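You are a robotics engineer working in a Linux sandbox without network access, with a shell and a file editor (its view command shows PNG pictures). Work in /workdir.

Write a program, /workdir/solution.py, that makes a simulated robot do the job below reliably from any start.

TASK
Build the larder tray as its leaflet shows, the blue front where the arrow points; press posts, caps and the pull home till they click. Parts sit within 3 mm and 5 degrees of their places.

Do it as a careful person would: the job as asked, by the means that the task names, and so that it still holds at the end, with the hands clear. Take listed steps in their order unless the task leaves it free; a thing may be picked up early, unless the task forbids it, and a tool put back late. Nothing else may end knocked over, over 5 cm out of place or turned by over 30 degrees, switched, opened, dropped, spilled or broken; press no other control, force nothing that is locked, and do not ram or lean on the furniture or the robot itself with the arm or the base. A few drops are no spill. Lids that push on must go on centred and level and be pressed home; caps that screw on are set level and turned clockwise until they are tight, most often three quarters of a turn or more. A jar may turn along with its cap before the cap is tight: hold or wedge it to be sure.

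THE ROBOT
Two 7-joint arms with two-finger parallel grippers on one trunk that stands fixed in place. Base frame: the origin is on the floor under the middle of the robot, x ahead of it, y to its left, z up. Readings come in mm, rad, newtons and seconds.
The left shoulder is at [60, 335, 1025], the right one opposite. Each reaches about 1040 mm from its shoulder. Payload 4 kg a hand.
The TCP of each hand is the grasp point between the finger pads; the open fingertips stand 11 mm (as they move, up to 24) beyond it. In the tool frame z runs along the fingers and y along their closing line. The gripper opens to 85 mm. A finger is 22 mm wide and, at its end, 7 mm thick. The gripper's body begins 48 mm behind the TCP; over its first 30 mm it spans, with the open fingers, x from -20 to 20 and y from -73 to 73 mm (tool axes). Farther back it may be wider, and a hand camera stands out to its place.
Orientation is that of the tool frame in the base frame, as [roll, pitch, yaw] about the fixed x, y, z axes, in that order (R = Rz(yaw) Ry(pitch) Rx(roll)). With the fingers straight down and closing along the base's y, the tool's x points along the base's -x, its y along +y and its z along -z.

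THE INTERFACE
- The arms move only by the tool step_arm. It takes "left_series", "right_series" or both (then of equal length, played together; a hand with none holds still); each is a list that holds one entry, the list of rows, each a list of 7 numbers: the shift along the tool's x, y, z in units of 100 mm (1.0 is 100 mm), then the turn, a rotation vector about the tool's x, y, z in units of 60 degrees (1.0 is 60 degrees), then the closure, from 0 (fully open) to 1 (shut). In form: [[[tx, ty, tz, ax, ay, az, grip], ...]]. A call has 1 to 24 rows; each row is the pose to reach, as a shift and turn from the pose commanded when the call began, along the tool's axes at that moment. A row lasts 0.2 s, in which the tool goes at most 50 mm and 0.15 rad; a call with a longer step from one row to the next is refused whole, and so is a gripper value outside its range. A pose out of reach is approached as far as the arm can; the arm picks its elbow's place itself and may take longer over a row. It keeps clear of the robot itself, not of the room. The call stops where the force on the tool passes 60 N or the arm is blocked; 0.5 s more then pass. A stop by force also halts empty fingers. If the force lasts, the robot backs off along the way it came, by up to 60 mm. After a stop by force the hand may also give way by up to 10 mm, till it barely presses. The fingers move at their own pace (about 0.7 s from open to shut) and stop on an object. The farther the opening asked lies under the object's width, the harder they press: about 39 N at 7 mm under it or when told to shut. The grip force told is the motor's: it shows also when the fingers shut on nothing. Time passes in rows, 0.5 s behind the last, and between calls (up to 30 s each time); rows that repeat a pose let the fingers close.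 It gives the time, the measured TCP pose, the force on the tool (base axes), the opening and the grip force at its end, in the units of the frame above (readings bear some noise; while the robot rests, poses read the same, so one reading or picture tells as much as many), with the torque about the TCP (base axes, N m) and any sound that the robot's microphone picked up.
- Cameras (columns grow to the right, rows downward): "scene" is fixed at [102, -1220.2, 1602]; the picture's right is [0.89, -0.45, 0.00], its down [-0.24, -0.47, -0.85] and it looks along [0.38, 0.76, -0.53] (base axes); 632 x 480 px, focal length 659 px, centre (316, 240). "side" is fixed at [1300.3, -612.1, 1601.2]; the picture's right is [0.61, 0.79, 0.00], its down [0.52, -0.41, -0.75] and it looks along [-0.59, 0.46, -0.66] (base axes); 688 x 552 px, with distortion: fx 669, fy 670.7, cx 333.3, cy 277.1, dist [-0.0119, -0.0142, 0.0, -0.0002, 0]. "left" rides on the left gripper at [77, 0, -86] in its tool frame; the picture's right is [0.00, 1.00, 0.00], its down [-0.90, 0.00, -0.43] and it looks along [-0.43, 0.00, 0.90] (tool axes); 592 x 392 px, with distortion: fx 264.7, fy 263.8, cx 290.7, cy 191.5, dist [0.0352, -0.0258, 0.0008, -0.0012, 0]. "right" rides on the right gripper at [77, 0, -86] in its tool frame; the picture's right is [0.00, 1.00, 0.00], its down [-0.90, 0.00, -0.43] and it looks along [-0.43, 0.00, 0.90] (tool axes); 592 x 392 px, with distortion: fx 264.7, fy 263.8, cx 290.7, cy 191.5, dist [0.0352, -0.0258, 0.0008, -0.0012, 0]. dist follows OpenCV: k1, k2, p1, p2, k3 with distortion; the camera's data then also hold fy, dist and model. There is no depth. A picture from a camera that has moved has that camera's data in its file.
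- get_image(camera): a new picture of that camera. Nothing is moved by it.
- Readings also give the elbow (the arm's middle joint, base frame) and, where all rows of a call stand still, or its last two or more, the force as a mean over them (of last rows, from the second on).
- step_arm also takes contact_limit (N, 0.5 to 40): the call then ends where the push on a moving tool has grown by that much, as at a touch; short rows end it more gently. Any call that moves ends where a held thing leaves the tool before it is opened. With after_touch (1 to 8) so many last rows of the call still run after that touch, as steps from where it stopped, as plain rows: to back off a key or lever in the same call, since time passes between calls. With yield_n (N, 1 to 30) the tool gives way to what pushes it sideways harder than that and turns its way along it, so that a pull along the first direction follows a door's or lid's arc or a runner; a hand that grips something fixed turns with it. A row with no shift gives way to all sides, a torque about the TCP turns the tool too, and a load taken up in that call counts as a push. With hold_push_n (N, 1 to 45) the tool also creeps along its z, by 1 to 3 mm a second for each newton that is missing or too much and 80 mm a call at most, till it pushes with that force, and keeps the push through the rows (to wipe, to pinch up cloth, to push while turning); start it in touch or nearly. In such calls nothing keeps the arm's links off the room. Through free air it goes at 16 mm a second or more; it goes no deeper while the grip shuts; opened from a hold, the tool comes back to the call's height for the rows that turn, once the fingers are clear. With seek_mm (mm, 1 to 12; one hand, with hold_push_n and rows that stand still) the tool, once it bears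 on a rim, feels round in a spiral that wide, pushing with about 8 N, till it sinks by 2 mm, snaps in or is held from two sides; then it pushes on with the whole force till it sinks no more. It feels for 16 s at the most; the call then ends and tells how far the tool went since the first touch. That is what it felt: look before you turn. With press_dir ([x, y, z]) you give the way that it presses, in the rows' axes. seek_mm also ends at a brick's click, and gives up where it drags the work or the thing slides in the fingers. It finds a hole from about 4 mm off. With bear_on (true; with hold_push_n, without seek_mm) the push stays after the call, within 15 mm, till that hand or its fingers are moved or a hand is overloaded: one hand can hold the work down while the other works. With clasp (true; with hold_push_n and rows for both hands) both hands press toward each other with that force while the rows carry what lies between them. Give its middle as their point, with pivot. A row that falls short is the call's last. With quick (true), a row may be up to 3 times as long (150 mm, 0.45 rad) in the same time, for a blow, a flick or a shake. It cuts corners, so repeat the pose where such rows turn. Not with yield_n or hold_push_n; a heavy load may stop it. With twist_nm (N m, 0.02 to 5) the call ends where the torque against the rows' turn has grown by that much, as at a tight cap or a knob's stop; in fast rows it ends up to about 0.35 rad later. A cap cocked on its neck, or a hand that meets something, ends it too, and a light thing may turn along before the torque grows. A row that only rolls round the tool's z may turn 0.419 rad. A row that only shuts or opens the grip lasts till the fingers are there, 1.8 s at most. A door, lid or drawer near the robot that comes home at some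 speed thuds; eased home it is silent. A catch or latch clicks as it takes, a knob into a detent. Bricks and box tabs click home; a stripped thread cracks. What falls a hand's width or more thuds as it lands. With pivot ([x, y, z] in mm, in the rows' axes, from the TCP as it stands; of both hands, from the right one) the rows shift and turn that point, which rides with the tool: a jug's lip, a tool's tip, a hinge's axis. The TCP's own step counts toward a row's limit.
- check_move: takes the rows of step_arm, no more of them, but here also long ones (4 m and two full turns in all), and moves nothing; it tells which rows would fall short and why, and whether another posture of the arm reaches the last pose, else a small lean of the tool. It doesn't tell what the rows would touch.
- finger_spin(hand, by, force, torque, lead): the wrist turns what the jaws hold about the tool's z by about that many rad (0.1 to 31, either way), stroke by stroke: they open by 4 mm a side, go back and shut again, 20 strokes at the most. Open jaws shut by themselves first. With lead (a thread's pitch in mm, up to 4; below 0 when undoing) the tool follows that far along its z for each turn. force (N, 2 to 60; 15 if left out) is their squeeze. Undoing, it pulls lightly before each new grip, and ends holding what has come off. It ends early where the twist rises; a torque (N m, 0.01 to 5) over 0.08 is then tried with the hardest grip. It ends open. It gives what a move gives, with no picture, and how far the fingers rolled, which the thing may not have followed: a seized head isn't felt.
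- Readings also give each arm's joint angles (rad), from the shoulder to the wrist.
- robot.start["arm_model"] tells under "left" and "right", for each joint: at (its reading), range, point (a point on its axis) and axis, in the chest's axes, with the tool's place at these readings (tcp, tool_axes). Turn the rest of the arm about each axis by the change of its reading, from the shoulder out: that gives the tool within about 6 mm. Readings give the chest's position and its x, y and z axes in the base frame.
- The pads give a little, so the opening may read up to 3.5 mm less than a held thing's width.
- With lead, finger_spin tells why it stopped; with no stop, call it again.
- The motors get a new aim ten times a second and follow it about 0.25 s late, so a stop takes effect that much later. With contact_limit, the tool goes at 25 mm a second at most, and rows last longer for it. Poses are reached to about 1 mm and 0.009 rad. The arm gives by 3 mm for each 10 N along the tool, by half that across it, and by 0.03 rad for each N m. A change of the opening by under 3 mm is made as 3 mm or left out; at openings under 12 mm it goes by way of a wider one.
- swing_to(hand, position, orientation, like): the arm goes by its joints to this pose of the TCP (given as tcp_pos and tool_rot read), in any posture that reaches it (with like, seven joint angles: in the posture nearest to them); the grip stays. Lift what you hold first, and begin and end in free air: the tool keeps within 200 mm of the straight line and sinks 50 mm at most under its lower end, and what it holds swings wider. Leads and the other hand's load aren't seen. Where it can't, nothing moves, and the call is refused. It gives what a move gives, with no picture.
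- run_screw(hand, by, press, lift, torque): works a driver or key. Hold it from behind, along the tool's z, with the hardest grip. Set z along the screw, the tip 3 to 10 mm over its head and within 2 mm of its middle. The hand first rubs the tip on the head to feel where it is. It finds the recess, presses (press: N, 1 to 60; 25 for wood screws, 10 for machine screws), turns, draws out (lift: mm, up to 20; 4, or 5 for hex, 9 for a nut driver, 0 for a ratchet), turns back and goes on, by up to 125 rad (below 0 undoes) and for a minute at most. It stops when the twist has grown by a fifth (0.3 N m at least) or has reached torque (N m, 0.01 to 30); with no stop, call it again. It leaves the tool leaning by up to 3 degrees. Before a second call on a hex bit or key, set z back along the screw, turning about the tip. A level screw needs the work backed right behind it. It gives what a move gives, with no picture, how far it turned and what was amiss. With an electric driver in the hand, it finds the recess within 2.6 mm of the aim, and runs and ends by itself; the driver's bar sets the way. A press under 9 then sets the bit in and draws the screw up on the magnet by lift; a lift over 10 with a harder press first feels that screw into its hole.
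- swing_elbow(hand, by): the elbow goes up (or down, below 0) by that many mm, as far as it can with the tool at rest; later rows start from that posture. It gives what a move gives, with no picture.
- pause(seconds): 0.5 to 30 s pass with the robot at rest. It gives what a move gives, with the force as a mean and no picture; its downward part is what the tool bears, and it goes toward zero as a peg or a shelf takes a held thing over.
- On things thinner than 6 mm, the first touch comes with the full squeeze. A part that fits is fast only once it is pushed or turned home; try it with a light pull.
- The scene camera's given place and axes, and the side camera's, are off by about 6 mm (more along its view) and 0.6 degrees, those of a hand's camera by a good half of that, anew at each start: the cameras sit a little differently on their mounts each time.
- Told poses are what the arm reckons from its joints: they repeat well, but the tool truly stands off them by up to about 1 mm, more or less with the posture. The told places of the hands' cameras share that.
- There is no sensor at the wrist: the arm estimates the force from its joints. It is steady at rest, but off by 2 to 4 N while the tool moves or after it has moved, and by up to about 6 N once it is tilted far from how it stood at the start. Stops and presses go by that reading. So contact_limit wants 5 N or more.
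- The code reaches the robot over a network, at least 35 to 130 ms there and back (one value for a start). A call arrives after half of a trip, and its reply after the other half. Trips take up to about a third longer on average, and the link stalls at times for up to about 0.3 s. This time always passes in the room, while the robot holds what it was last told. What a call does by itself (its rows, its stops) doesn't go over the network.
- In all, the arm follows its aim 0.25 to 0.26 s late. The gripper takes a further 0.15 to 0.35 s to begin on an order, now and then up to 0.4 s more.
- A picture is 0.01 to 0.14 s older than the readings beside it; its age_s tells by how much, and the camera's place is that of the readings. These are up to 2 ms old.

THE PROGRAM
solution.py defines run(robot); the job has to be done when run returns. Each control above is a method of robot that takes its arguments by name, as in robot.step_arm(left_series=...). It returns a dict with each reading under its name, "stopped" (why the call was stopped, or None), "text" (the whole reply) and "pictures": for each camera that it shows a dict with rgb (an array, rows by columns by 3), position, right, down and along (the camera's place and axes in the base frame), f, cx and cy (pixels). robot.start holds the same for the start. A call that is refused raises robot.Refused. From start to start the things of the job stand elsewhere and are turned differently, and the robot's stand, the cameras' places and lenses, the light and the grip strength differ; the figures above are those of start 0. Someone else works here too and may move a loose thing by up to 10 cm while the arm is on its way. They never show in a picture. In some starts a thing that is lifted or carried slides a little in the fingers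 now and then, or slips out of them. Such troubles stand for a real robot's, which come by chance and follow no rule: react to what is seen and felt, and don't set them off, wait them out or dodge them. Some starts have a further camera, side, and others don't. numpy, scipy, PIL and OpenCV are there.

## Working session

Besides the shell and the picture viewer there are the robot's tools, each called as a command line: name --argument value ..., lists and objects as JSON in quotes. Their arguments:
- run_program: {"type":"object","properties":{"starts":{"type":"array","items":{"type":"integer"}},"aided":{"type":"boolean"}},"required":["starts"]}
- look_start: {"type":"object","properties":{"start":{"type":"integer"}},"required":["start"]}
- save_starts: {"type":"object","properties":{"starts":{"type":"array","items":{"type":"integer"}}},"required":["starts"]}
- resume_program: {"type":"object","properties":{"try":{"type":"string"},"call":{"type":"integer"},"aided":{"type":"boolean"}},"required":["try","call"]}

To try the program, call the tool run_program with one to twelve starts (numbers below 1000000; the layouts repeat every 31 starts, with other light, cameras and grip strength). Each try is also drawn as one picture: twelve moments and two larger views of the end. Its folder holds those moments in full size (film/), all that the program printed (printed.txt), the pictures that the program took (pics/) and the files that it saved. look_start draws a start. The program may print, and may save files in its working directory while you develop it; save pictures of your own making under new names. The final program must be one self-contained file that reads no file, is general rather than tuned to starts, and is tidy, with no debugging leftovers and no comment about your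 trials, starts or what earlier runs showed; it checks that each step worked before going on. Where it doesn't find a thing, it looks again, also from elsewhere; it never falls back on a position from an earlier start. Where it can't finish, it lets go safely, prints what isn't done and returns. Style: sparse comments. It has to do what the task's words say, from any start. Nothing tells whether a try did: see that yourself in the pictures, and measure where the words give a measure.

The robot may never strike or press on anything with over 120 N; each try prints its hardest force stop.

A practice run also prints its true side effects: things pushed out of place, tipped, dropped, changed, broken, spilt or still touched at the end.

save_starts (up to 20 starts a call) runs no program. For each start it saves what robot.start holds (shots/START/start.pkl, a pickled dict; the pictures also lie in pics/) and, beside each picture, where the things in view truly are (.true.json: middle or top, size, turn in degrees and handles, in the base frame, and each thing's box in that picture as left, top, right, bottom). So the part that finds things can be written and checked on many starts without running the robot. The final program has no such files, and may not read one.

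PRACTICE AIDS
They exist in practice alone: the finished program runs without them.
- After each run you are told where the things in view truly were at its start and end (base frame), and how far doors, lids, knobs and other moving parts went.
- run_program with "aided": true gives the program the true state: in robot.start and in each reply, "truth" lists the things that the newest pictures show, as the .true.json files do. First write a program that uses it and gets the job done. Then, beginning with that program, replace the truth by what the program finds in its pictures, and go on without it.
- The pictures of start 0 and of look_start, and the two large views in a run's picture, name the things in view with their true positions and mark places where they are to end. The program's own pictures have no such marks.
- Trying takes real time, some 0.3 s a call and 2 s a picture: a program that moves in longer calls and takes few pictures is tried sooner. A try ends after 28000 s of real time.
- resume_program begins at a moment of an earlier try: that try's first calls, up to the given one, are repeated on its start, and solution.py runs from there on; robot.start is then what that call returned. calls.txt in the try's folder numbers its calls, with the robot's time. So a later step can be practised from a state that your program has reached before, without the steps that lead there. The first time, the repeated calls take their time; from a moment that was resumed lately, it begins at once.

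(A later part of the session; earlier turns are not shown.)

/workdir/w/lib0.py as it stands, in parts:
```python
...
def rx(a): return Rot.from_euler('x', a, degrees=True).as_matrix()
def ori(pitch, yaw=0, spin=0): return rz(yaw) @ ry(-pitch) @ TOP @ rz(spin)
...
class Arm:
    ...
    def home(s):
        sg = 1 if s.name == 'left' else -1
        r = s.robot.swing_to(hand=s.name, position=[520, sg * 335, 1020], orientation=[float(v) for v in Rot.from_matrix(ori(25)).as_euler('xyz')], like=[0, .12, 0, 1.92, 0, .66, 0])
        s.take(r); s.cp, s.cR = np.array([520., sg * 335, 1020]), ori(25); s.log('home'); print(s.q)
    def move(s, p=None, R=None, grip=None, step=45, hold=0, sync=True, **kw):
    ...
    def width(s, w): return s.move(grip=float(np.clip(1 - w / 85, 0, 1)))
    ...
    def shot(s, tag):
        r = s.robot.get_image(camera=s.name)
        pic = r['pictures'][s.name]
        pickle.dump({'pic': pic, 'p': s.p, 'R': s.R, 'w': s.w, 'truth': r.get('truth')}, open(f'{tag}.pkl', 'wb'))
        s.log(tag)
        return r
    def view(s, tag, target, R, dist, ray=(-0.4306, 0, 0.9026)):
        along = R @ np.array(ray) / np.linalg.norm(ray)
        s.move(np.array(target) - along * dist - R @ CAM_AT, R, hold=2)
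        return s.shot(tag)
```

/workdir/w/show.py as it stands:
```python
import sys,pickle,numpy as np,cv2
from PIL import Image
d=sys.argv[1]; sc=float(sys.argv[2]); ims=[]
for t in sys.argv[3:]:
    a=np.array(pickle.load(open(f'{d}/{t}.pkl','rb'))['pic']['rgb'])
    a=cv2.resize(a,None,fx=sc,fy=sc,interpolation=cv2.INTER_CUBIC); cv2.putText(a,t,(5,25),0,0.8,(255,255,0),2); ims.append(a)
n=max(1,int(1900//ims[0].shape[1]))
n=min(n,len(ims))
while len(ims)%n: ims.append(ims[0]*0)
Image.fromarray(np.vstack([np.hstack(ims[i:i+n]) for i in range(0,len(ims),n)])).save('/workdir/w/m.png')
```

View /workdir/w/m.png

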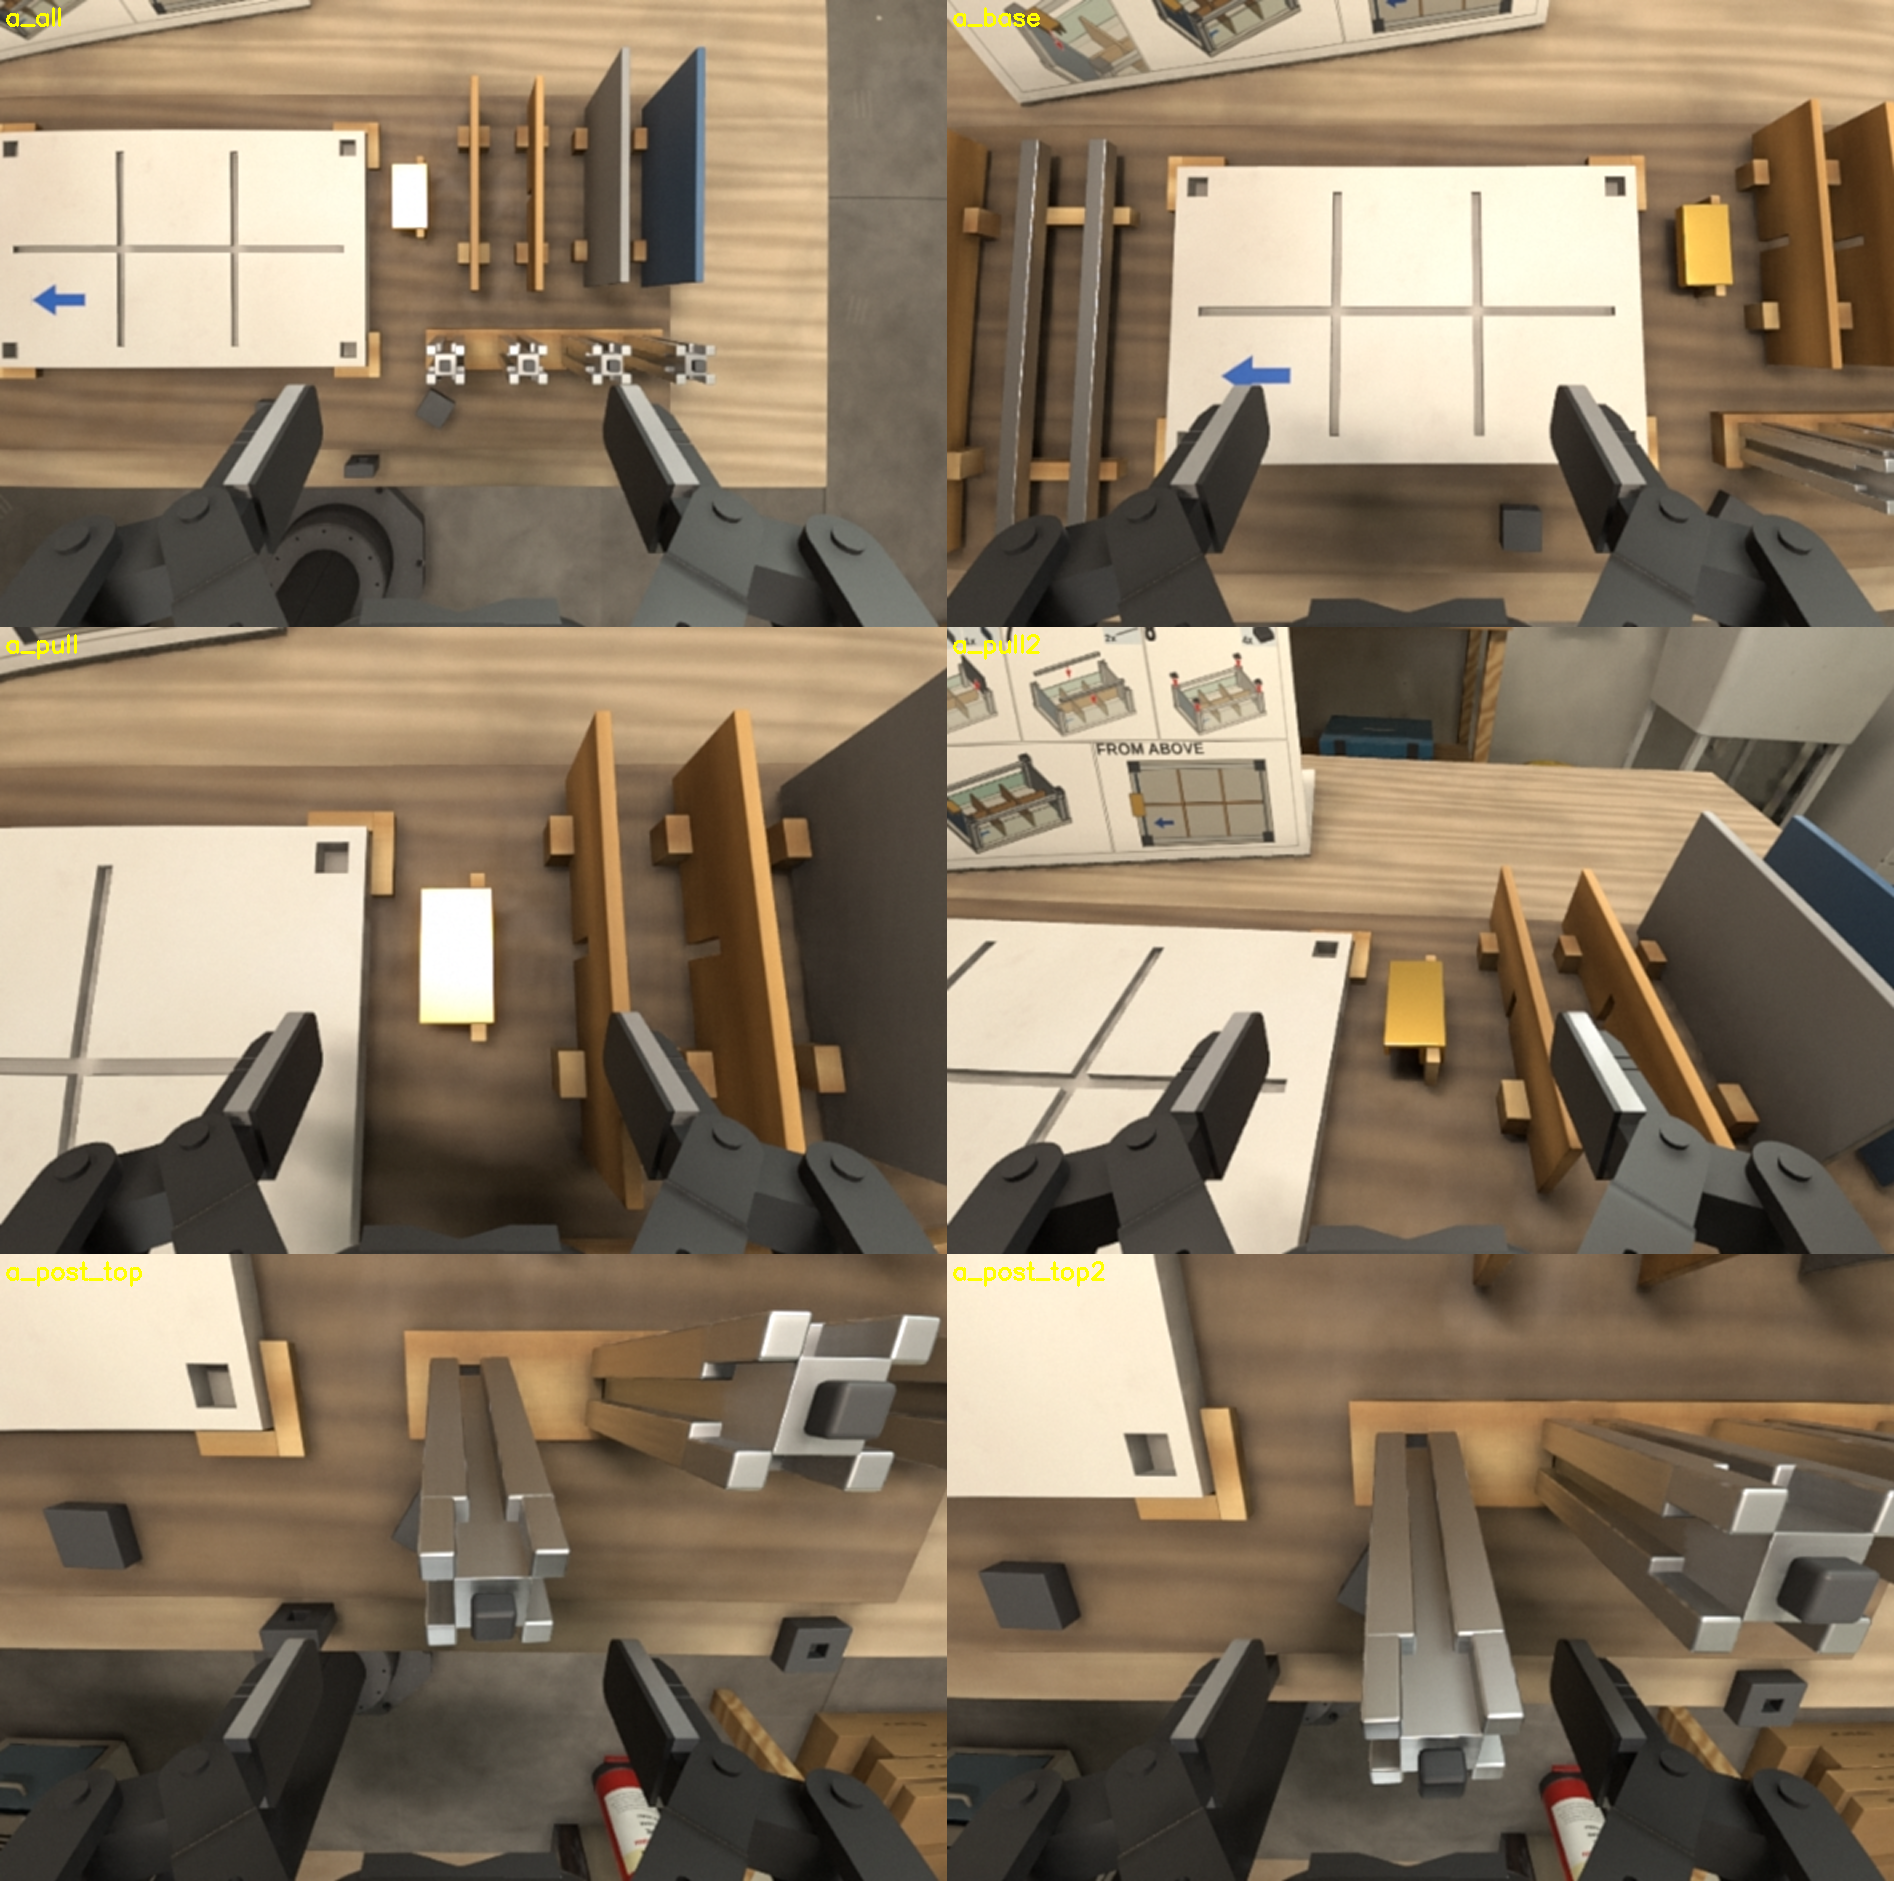

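View /workdir/runs/005_start5/film.png

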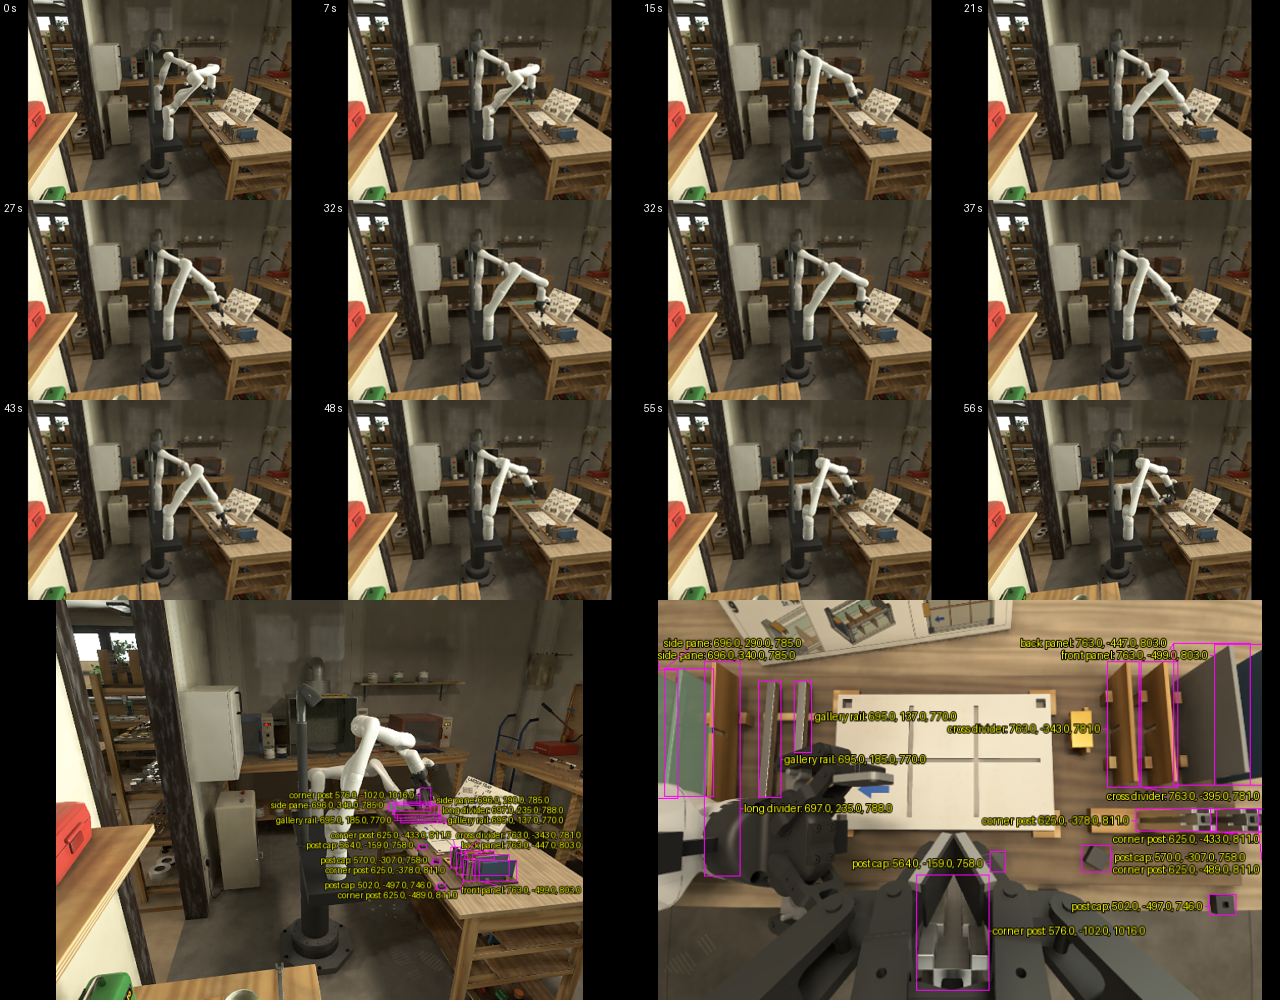

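```bash
cd /workdir; python3 w/show.py runs/005_start5 1.6 a_cap_up a_pre a_grip a_lift a_held a_side
```

```text
(no output)
```

View /workdir/w/m.png

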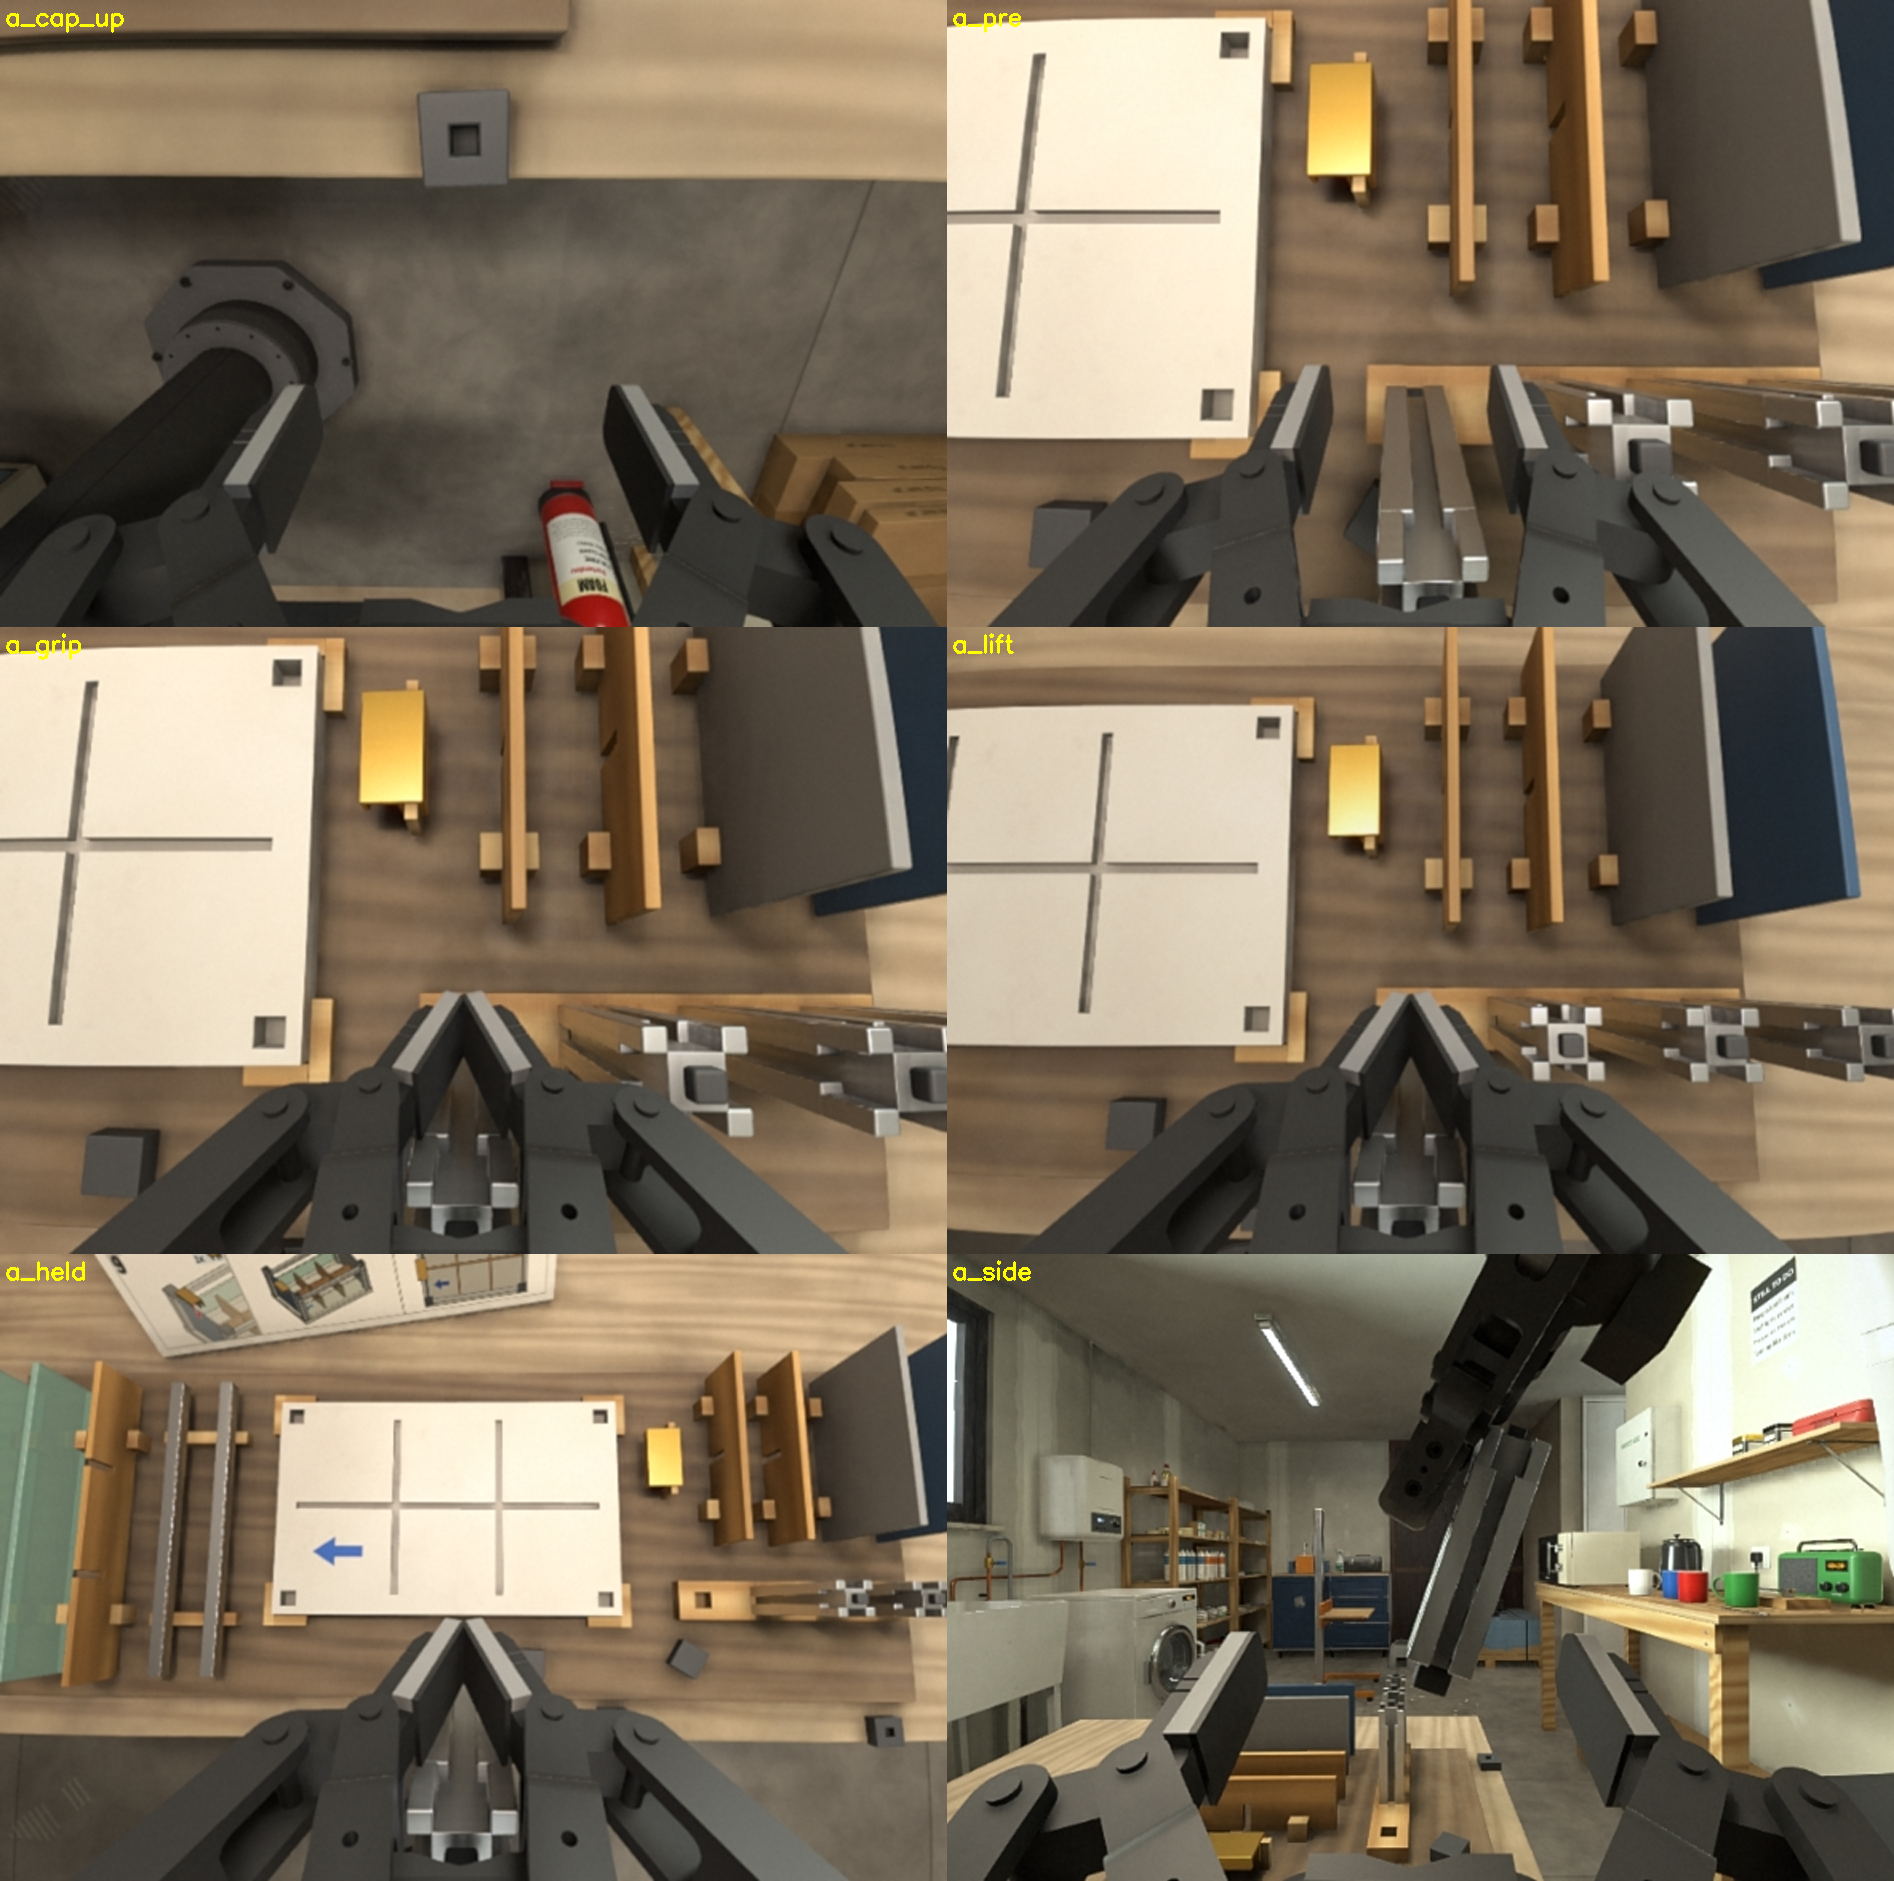

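```bash
cd /workdir; cat > w/ex3.py <<'E'
def run(robot):
    L = Arm(robot, 'left'); R = Arm(robot, 'right')
    L.home(); R.home()
    yc = -35
    for A, sg in ((L, 1), (R, -1)):
        n = A.name[0]
        A.move([600, yc + sg * 100, 980], ori(25))
        A.view(n + 'c0', [715, yc, 770], ori(25), 290)
        for i, sp in enumerate((0, 60, 120, -60, -120)):
            A.move([640, yc + sg * 40, 920], ori(8, 0, sp), hold=2); A.shot(f'{n}s{i}')
        A.move([640, yc + sg * 40, 920], ori(8, 0, 0))
        A.view(n + 'c1', [715, yc, 770], ori(55), 260)
        A.view(n + 'c2', [715, yc, 770], ori(40, -sg * 70), 260)
        A.view(n + 'c3', [780, yc + sg * 120, 770], ori(35), 170)
        A.view(n + 'c4', [650, yc + sg * 120, 770], ori(25), 170)
        A.view(n + 'c5', [715, yc - sg * 100, 770], ori(40, -sg * 30), 200)
        A.move([600, yc + sg * 100, 980], ori(25))
        if sg > 0:
            A.view('rack0', [695, yc + 330, 780], ori(25), 330)
            A.view('rack1', [600, yc + 270, 780], ori(40), 190)
            A.view('rack2', [695, yc + 320, 780], ori(65, 60), 230)
        A.move([520, sg * 335, 1020], ori(25))
    y = yc - 236
    R.move([560, y, 950], ori(0))
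    R.view('post_top', [625, y, 861], ori(0), 60, ray=(0, 0, 1))
    R.view('post_top2', [625, y - 28, 861], ori(0), 70, ray=(-.2, 0, 1))
    R.move([550, y, 950], ori(30))
    R.width(45)
    R.move([623, y, 920], ori(30))
    R.move([623, y, 850], ori(30), hold=2); R.shot('pre')
    R.width(0); R.shot('grip')
    R.move([623, y, 900], step=10, hold=2); R.shot('lift')
    R.move([623, y, 1000]); R.move([600, -100, 1150], hold=2); R.shot('held')
    print([t for t in R.r['truth'] if t['centre'][2] > 900])
    L.move([560, 200, 1200], ori(90, -90))
    L.view('side', [600, -100, 1110], ori(90, -90), 160, ray=(-0.1, 0, 1))
    L.view('side_low', [600, -100, 1075], ori(90, -90), 130, ray=(0, 0, 1))
    R.move(R=rx(70) @ ori(30), hold=2)
    L.shot('bottom')
    R.move(R=ori(30))
    L.move([560, 200, 1200]); L.move([520, 335, 1020], ori(25))
    R.move([623, yc - 150, 900], hold=2); R.shot('over')
    R.move([623, yc - 150, 878], hold=2); R.shot('over2')
E
cat w/lib0.py w/ex3.py > solution.py
```

```text
(no output)
```

run_program --starts '[0]' --aided true

```text
start 0: the program ran to its end; ended at 153 s after 93 calls; force stops 0; side effects: wp post0 is still touched; picture: runs/006_start0/film.png
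truly, at the start (base frame, mm): side pane middle [695.0, 390.0, 785.0], turned 0.0 degrees; gallery rail middle [695.0, 235.0, 770.0], turned 0.0 degrees; side pane middle [695.0, 340.0, 785.0], turned 0.0 degrees; gallery rail middle [695.0, 187.0, 770.0], turned 0.0 degrees; front panel middle [763.0, -448.0, 803.0], turned -90.0 degrees; back panel middle [763.0, -396.0, 803.0], turned -90.0 degrees; long divider middle [695.0, 288.0, 781.0], turned 0.0 degrees; cross divider middle [763.0, -344.0, 781.0], turned -90.0 degrees; cross divider middle [763.0, -292.0, 781.0], turned -90.0 degrees; corner post middle [625.0, -271.0, 811.0], turned -90.0 degrees; post cap middle [550.0, -314.0, 758.0], turned -34.0 degrees; corner post middle [625.0, -327.0, 811.0], turned -90.0 degrees; post cap middle [558.0, -206.0, 758.0], turned 123.0 degrees; corner post middle [625.0, -383.0, 811.0], turned -90.0 degrees; post cap middle [560.0, -386.0, 758.0], turned -90.0 degrees; corner post middle [625.0, -439.0, 811.0], turned -90.0 degrees
truly, at the end (base frame, mm): side pane middle [695.0, 390.0, 785.0], turned 0.0 degrees; gallery rail middle [695.0, 235.0, 770.0], turned 0.0 degrees; side pane middle [695.0, 340.0, 785.0], turned 0.0 degrees; gallery rail middle [695.0, 187.0, 770.0], turned 0.0 degrees; front panel middle [763.0, -448.0, 803.0], turned -90.0 degrees; back panel middle [763.0, -396.0, 803.0], turned -90.0 degrees; long divider middle [695.0, 288.0, 781.0], turned 0.0 degrees; cross divider middle [763.0, -344.0, 781.0], turned -90.0 degrees; cross divider middle [763.0, -292.0, 781.0], turned -90.0 degrees; corner post middle [624.0, -186.0, 839.0], turned -90.0 degrees; post cap middle [550.0, -314.0, 758.0], turned -34.0 degrees; corner post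 middle [625.0, -327.0, 811.0], turned -90.0 degrees; post cap middle [558.0, -206.0, 758.0], turned 123.0 degrees; corner post middle [625.0, -383.0, 811.0], turned -90.0 degrees; post cap middle [560.0, -386.0, 758.0], turned -90.0 degrees; corner post middle [625.0, -439.0, 811.0], turned -90.0 degrees
-0.4  0.2] rerr=[-0.13 -0.04  0.05] f=[-1.9 -0.8 -1.3] tq=[ 0.14 -0.39 -0.1 ] w=85.2 ff=0.0 
rc1 t=94.4 p=[613.1 -35.1 884.1] err=[-0.17 -0.1   0.2 ] rerr=[ 0.12 -0.06  0.17] f=[ 1.1 -3.2 -2.3] tq=[ 0.15 -0.17  0.41] w=85.2 ff=0.1 
rc2 t=97.4 p=[690.9 -99.7 906.2] err=[-0.57 -0.06 -0.15] rerr=[0.02 0.07 0.07] f=[ 0.8 -1.8  1.7] tq=[-0.11  0.33  0.06] w=85.2 ff=0.0 
rc3 t=100.4 p=[ 738.  -154.9  822.8] err=[-0.21  0.1  -0.26] rerr=[-0.07  0.11 -0.05] f=[-0.3 -2.7 -0.1] tq=[0.19 0.   0.28] w=85.2 ff=0.1 
rc4 t=102.2 p=[ 618.  -155.2  829.3] err=[-0.06 -0.2  -0.21] rerr=[-0.19 -0.21 -0.09] f=[-1.8 -1.5 -0.1] tq=[ 0.21 -0.27  0.16] w=85.2 ff=0.2 
rc5 t=104.4 p=[668.5  38.5 848.3] err=[0.06 0.38 0.04] rerr=[-0.32 -0.11 -0.08] f=[-1.1 -3.1 -1.4] tq=[ 0.17 -0.21  0.16] w=85.2 ff=0.0 
post_top t=112.5 p=[ 548.  -271.5  836.5] err=[ 0.  -0.5  1.5] rerr=[-0.02  0.11  0.  ] f=[0.4 2.3 0.6] tq=[-0.34 -0.06  0.02] w=85.2 ff=0.1 
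post_top2 t=114.7 p=[ 561.8 -298.6  843.4] err=[ 0.07  0.4  -0.24] rerr=[ 0.09  0.11 -0.  ] f=[-2.4  2.4 -0.1] tq=[-0.39 -0.19 -0.01] w=85.2 ff=0.0 
pre t=120.2 p=[ 623.2 -271.   850.4] err=[0.2 0.  0.4] rerr=[-0.08  0.09  0.18] f=[ 0.7 -0.1 -0.9] tq=[-0.05 -0.01  0.06] w=45.1 ff=0.0 
grip t=121.8 p=[ 623.1 -271.2  850. ] err=[ 0.1 -0.2  0. ] rerr=[-0.18  0.09 -0.22] f=[ 0.2 -1.9 -2.9] tq=[ 0.14 -0.25  0.23] w=25.9 ff=38.7 
lift t=124.2 p=[ 623.1 -271.3  900.3] err=[ 0.1 -0.3  0.3] rerr=[-0.08  0.09 -0.16] f=[ 0.6 -1.3 -3.7] tq=[ 0.07 -0.17  0.09] w=25.9 ff=38.9 
held t=127.8 p=[ 599.9 -100.1 1150.1] err=[-0.1 -0.1  0.1] rerr=[-0.08 -0.02 -0.16] f=[ 0.7 -1.1 -2.1] tq=[ 0.01 -0.03  0.07] w=25.9 ff=38.4 
[{'name': 'corner post', 'centre': [601.0, -100.0, 1111.0], 'size': [26.0, 26.0, 113.0], 'yaw': -90.0, 'tilt': 0, 'foot_top_z': [1055.0, 1168.0]}]
side t=134.2 p=[ 599.9  -26.7 1048.5] err=[-0.1   0.09 -0.42] rerr=[-0.08 -0.06  0.01] f=[-3.9 -4.3  0.4] tq=[ 0.12 -0.1   0.44] w=85.2 ff=0.1 
side_low t=135.7 p=[600.4 -55.9 997.4] err=[ 0.4  0.1 -0.6] rerr=[-0.08 -0.07  0.01] f=[-3.  -5.6 -0.6] tq=[-0.06 -0.01  0.48] w=85.2 ff=0.1 
bottom t=135.7 p=[600.4 -55.9 997.4] err=[ 0.4  0.1 -0.6] rerr=[-0.08 -0.07  0.01] f=[-3.  -5.6 -0.6] tq=[-0.06 -0.01  0.48] w=85.2 ff=0.1 
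over t=151.3 p=[ 623.2 -185.1  899.9] err=[ 0.2 -0.1 -0.1] rerr=[-0.03  0.09 -0.13] f=[ 0.8  0.2 -0.2] tq=[-0.22  0.08 -0.04] w=25.9 ff=38.9 
over2 t=152.9 p=[ 622.5 -185.6  877.8] err=[-0.5 -0.6 -0.2] rerr=[ 0.03 -0.02 -0.1 ] f=[-0.3 -2.1 -2. ] tq=[ 0.15 -0.07  0.13] w=25.9 ff=38.8
```

```bash
cd /workdir; cut -c1-230 runs/006_start0/printed.txt; python3 w/show.py runs/006_start0 1.6 post_top grip side side_low bottom over2
```

```text
home t=7.6 p=[ 520.2  334.5 1019.9] err=[ 0.2 -0.5 -0.1] rerr=[-0.08  0.02 -0.04] f=[-1.4 -0.6  0.3] tq=[ 0.13 -0.11  0.1 ] w=85.2 ff=0.2 
[-0.06  0.12 -0.04  1.92 -0.    0.67  0.02]
home t=15.5 p=[ 519.8 -334.8 1019.7] err=[-0.2  0.2 -0.3] rerr=[ 0.03 -0.1  -0.1 ] f=[-0.5 -1.8  1. ] tq=[0.22 0.01 0.22] w=85.2 ff=0.0 
[ 0.03  0.11  0.06  1.93 -0.03  0.66  0.04]
lc0 t=19.9 p=[683.8 -34.  949.6] err=[-0.31  1.    0.1 ] rerr=[ 0.03  0.02 -0.1 ] f=[-0.8 -0.6  1.3] tq=[0.44 0.15 0.13] w=85.2 ff=0.1 
ls0 t=22.4 p=[639.7   5.7 919.2] err=[-0.3  0.7 -0.8] rerr=[-0.09 -0.19 -0.13] f=[ 0.5 -0.3  0.5] tq=[0.24 0.21 0.32] w=85.2 ff=0.1 
ls1 t=25.2 p=[640.1   5.3 919.6] err=[ 0.1  0.3 -0.4] rerr=[-0.13 -0.04  0.02] f=[0.1 0.5 0.9] tq=[0.3  0.03 0.1 ] w=85.2 ff=0.1 
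ls2 t=27.9 p=[640.2   5.1 919.7] err=[ 0.2  0.1 -0.3] rerr=[-0.05  0.33 -0.14] f=[-0.3  0.4  0.6] tq=[ 0.13  0.04 -0.05] w=85.2 ff=0.0 
ls3 t=34.8 p=[639.8   5.5 919.7] err=[-0.2  0.5 -0.3] rerr=[-0.06 -0.26 -0.04] f=[-1.  -0.3  0.5] tq=[ 0.32 -0.19  0.06] w=85.2 ff=0.1 
ls4 t=37.5 p=[640.1   5.6 919.2] err=[ 0.1  0.6 -0.8] rerr=[0.01 0.17 0.15] f=[-0.3 -0.3  0.4] tq=[0.29 0.   0.17] w=85.2 ff=0.1 
lc1 t=43.9 p=[613.5 -34.6 883.5] err=[ 0.23  0.4  -0.4 ] rerr=[-0.05 -0.06  0.04] f=[-3.1 -2.5 -0.9] tq=[ 0.28 -0.05  0.26] w=85.2 ff=0.2 
lc2 t=47.1 p=[692.   29.8 905.4] err=[ 0.53  0.16 -0.95] rerr=[ 0.27  0.12 -0.03] f=[-2.3 -2.2 -0.3] tq=[ 0.13 -0.31  0.51] w=85.2 ff=0.1 
lc3 t=50.2 p=[738.6  85.  823.2] err=[ 0.39 -0.    0.14] rerr=[-0.03 -0.12 -0.13] f=[-2.3 -1.2  0.2] tq=[ 0.28 -0.06  0.17] w=85.2 ff=0.1 
lc4 t=52.0 p=[618.   85.2 829.5] err=[-0.06  0.2  -0.01] rerr=[0.03 0.13 0.01] f=[-1.  -1.5  0.2] tq=[ 0.49 -0.04  0.12] w=85.2 ff=0.1 
lc5 t=54.1 p=[ 668.8 -108.4  847.9] err=[ 0.36 -0.28 -0.36] rerr=[-0.19 -0.01 -0.16] f=[-1.6 -3.  -0.3] tq=[0.33 0.05 0.4 ] w=85.2 ff=0.0 
rack0 t=58.4 p=[664.7 295.3 999.3] err=[ 0.24  0.3  -0.2 ] rerr=[-0.03  0.08  0.16] f=[-1.  -1.1  0.7] tq=[0.38 0.32 0.12] w=85.2 ff=0.2 
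rack1 t=60.9 p=[549.1 235.  848.4] err=[ 0.36  0.   -0.18] rerr=[-0.07  0.06 -0.06] f=[-1.  -2.2  0.7] tq=[0.66 0.22 0.27] w=85.2 ff=0.0 
rack2 t=64.2 p=[645.1 197.7 850.6] err=[ 0.54  0.07 -0.75] rerr=[0.26 0.04 0.04] f=[-2.5 -0.2  1.1] tq=[ 0.44  0.07 -0.35] w=85.2 ff=0.0 
rc0 t=71.0 p=[684.2 -34.6 949.4] err=[ 0.09  0.4  -0.1 ] rerr=[ 0.03 -0.1  -0.1 ] f=[ 1.6 -1.6 -0.9] tq=[0.02 0.05 0.01] w=85.2 ff=0.0 
rs0 t=72.8 p=[639.7 -74.9 919.7] err=[-0.3  0.1 -0.3] rerr=[ 0.09 -0.19 -0.1 ] f=[-1.2 -0.5 -1.3] tq=[ 0.06 -0.27  0.07] w=85.2 ff=0.1 
rs1 t=75.7 p=[640.3 -74.6 920. ] err=[0.3 0.4 0. ] rerr=[ 0.02 -0.08  0.09] f=[ 2.  -0.3 -1.1] tq=[ 0.06  0.14 -0.02] w=85.2 ff=0.1 
rs2 t=78.5 p=[640.1 -74.9 919.7] err=[ 0.1  0.1 -0.3] rerr=[-0.15 -0.08 -0.06] f=[-0.1 -0.2 -1. ] tq=[-0.02 -0.12 -0.05] w=85.2 ff=0.2 
rs3 t=85.3 p=[640.4 -74.9 919.6] err=[ 0.4  0.1 -0.4] rerr=[-0.28 -0.07 -0.04] f=[ 1.2  2.1 -1.6] tq=[-0.36  0.19 -0.11] w=85.2 ff=0.0 
rs4 t=88.0 p=[640.1 -75.4 920.2] err=[ 0.1 -0.4  0.2] rerr=[-0.13 -0.04  0.05] f=[-1.9 -0.8 -1.3] tq=[ 0.14 -0.39 -0.1 ] w=85.2 ff=0.0 
rc1 t=94.4 p=[613.1 -35.1 884.1] err=[-0.17 -0.1   0.2 ] rerr=[ 0.12 -0.06  0.17] f=[ 1.1 -3.2 -2.3] tq=[ 0.15 -0.17  0.41] w=85.2 ff=0.1 
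rc2 t=97.4 p=[690.9 -99.7 906.2] err=[-0.57 -0.06 -0.15] rerr=[0.02 0.07 0.07] f=[ 0.8 -1.8  1.7] tq=[-0.11  0.33  0.06] w=85.2 ff=0.0 
rc3 t=100.4 p=[ 738.  -154.9  822.8] err=[-0.21  0.1  -0.26] rerr=[-0.07  0.11 -0.05] f=[-0.3 -2.7 -0.1] tq=[0.19 0.   0.28] w=85.2 ff=0.1 
rc4 t=102.2 p=[ 618.  -155.2  829.3] err=[-0.06 -0.2  -0.21] rerr=[-0.19 -0.21 -0.09] f=[-1.8 -1.5 -0.1] tq=[ 0.21 -0.27  0.16] w=85.2 ff=0.2 
rc5 t=104.4 p=[668.5  38.5 848.3] err=[0.06 0.38 0.04] rerr=[-0.32 -0.11 -0.08] f=[-1.1 -3.1 -1.4] tq=[ 0.17 -0.21  0.16] w=85.2 ff=0.0 
post_top t=112.5 p=[ 548.  -271.5  836.5] err=[ 0.  -0.5  1.5] rerr=[-0.02  0.11  0.  ] f=[0.4 2.3 0.6] tq=[-0.34 -0.06  0.02] w=85.2 ff=0.1 
post_top2 t=114.7 p=[ 561.8 -298.6  843.4] err=[ 0.07  0.4  -0.24] rerr=[ 0.09  0.11 -0.  ] f=[-2.4  2.4 -0.1] tq=[-0.39 -0.19 -0.01] w=85.2 ff=0.0 
pre t=120.2 p=[ 623.2 -271.   850.4] err=[0.2 0.  0.4] rerr=[-0.08  0.09  0.18] f=[ 0.7 -0.1 -0.9] tq=[-0.05 -0.01  0.06] w=45.1 ff=0.0 
grip t=121.8 p=[ 623.1 -271.2  850. ] err=[ 0.1 -0.2  0. ] rerr=[-0.18  0.09 -0.22] f=[ 0.2 -1.9 -2.9] tq=[ 0.14 -0.25  0.23] w=25.9 ff=38.7 
lift t=124.2 p=[ 623.1 -271.3  900.3] err=[ 0.1 -0.3  0.3] rerr=[-0.08  0.09 -0.16] f=[ 0.6 -1.3 -3.7] tq=[ 0.07 -0.17  0.09] w=25.9 ff=38.9 
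held t=127.8 p=[ 599.9 -100.1 1150.1] err=[-0.1 -0.1  0.1] rerr=[-0.08 -0.02 -0.16] f=[ 0.7 -1.1 -2.1] tq=[ 0.01 -0.03  0.07] w=25.9 ff=38.4 
[{'name': 'corner post', 'centre': [601.0, -100.0, 1111.0], 'size': [26.0, 26.0, 113.0], 'yaw': -90.0, 'tilt': 0, 'foot_top_z': [1055.0, 1168.0]}]
side t=134.2 p=[ 599.9  -26.7 1048.5] err=[-0.1   0.09 -0.42] rerr=[-0.08 -0.06  0.01] f=[-3.9 -4.3  0.4] tq=[ 0.12 -0.1   0.44] w=85.2 ff=0.1 
side_low t=135.7 p=[600.4 -55.9 997.4] err=[ 0.4  0.1 -0.6] rerr=[-0.08 -0.07  0.01] f=[-3.  -5.6 -0.6] tq=[-0.06 -0.01  0.48] w=85.2 ff=0.1 
bottom t=135.7 p=[600.4 -55.9 997.4] err=[ 0.4  0.1 -0.6] rerr=[-0.08 -0.07  0.01] f=[-3.  -5.6 -0.6] tq=[-0.06 -0.01  0.48] w=85.2 ff=0.1 
over t=151.3 p=[ 623.2 -185.1  899.9] err=[ 0.2 -0.1 -0.1] rerr=[-0.03  0.09 -0.13] f=[ 0.8  0.2 -0.2] tq=[-0.22  0.08 -0.04] w=25.9 ff=38.9 
over2 t=152.9 p=[ 622.5 -185.6  877.8] err=[-0.5 -0.6 -0.2] rerr=[ 0.03 -0.02 -0.1 ] f=[-0.3 -2.1 -2. ] tq=[ 0.15 -0.07  0.13] w=25.9 ff=38.8 
```

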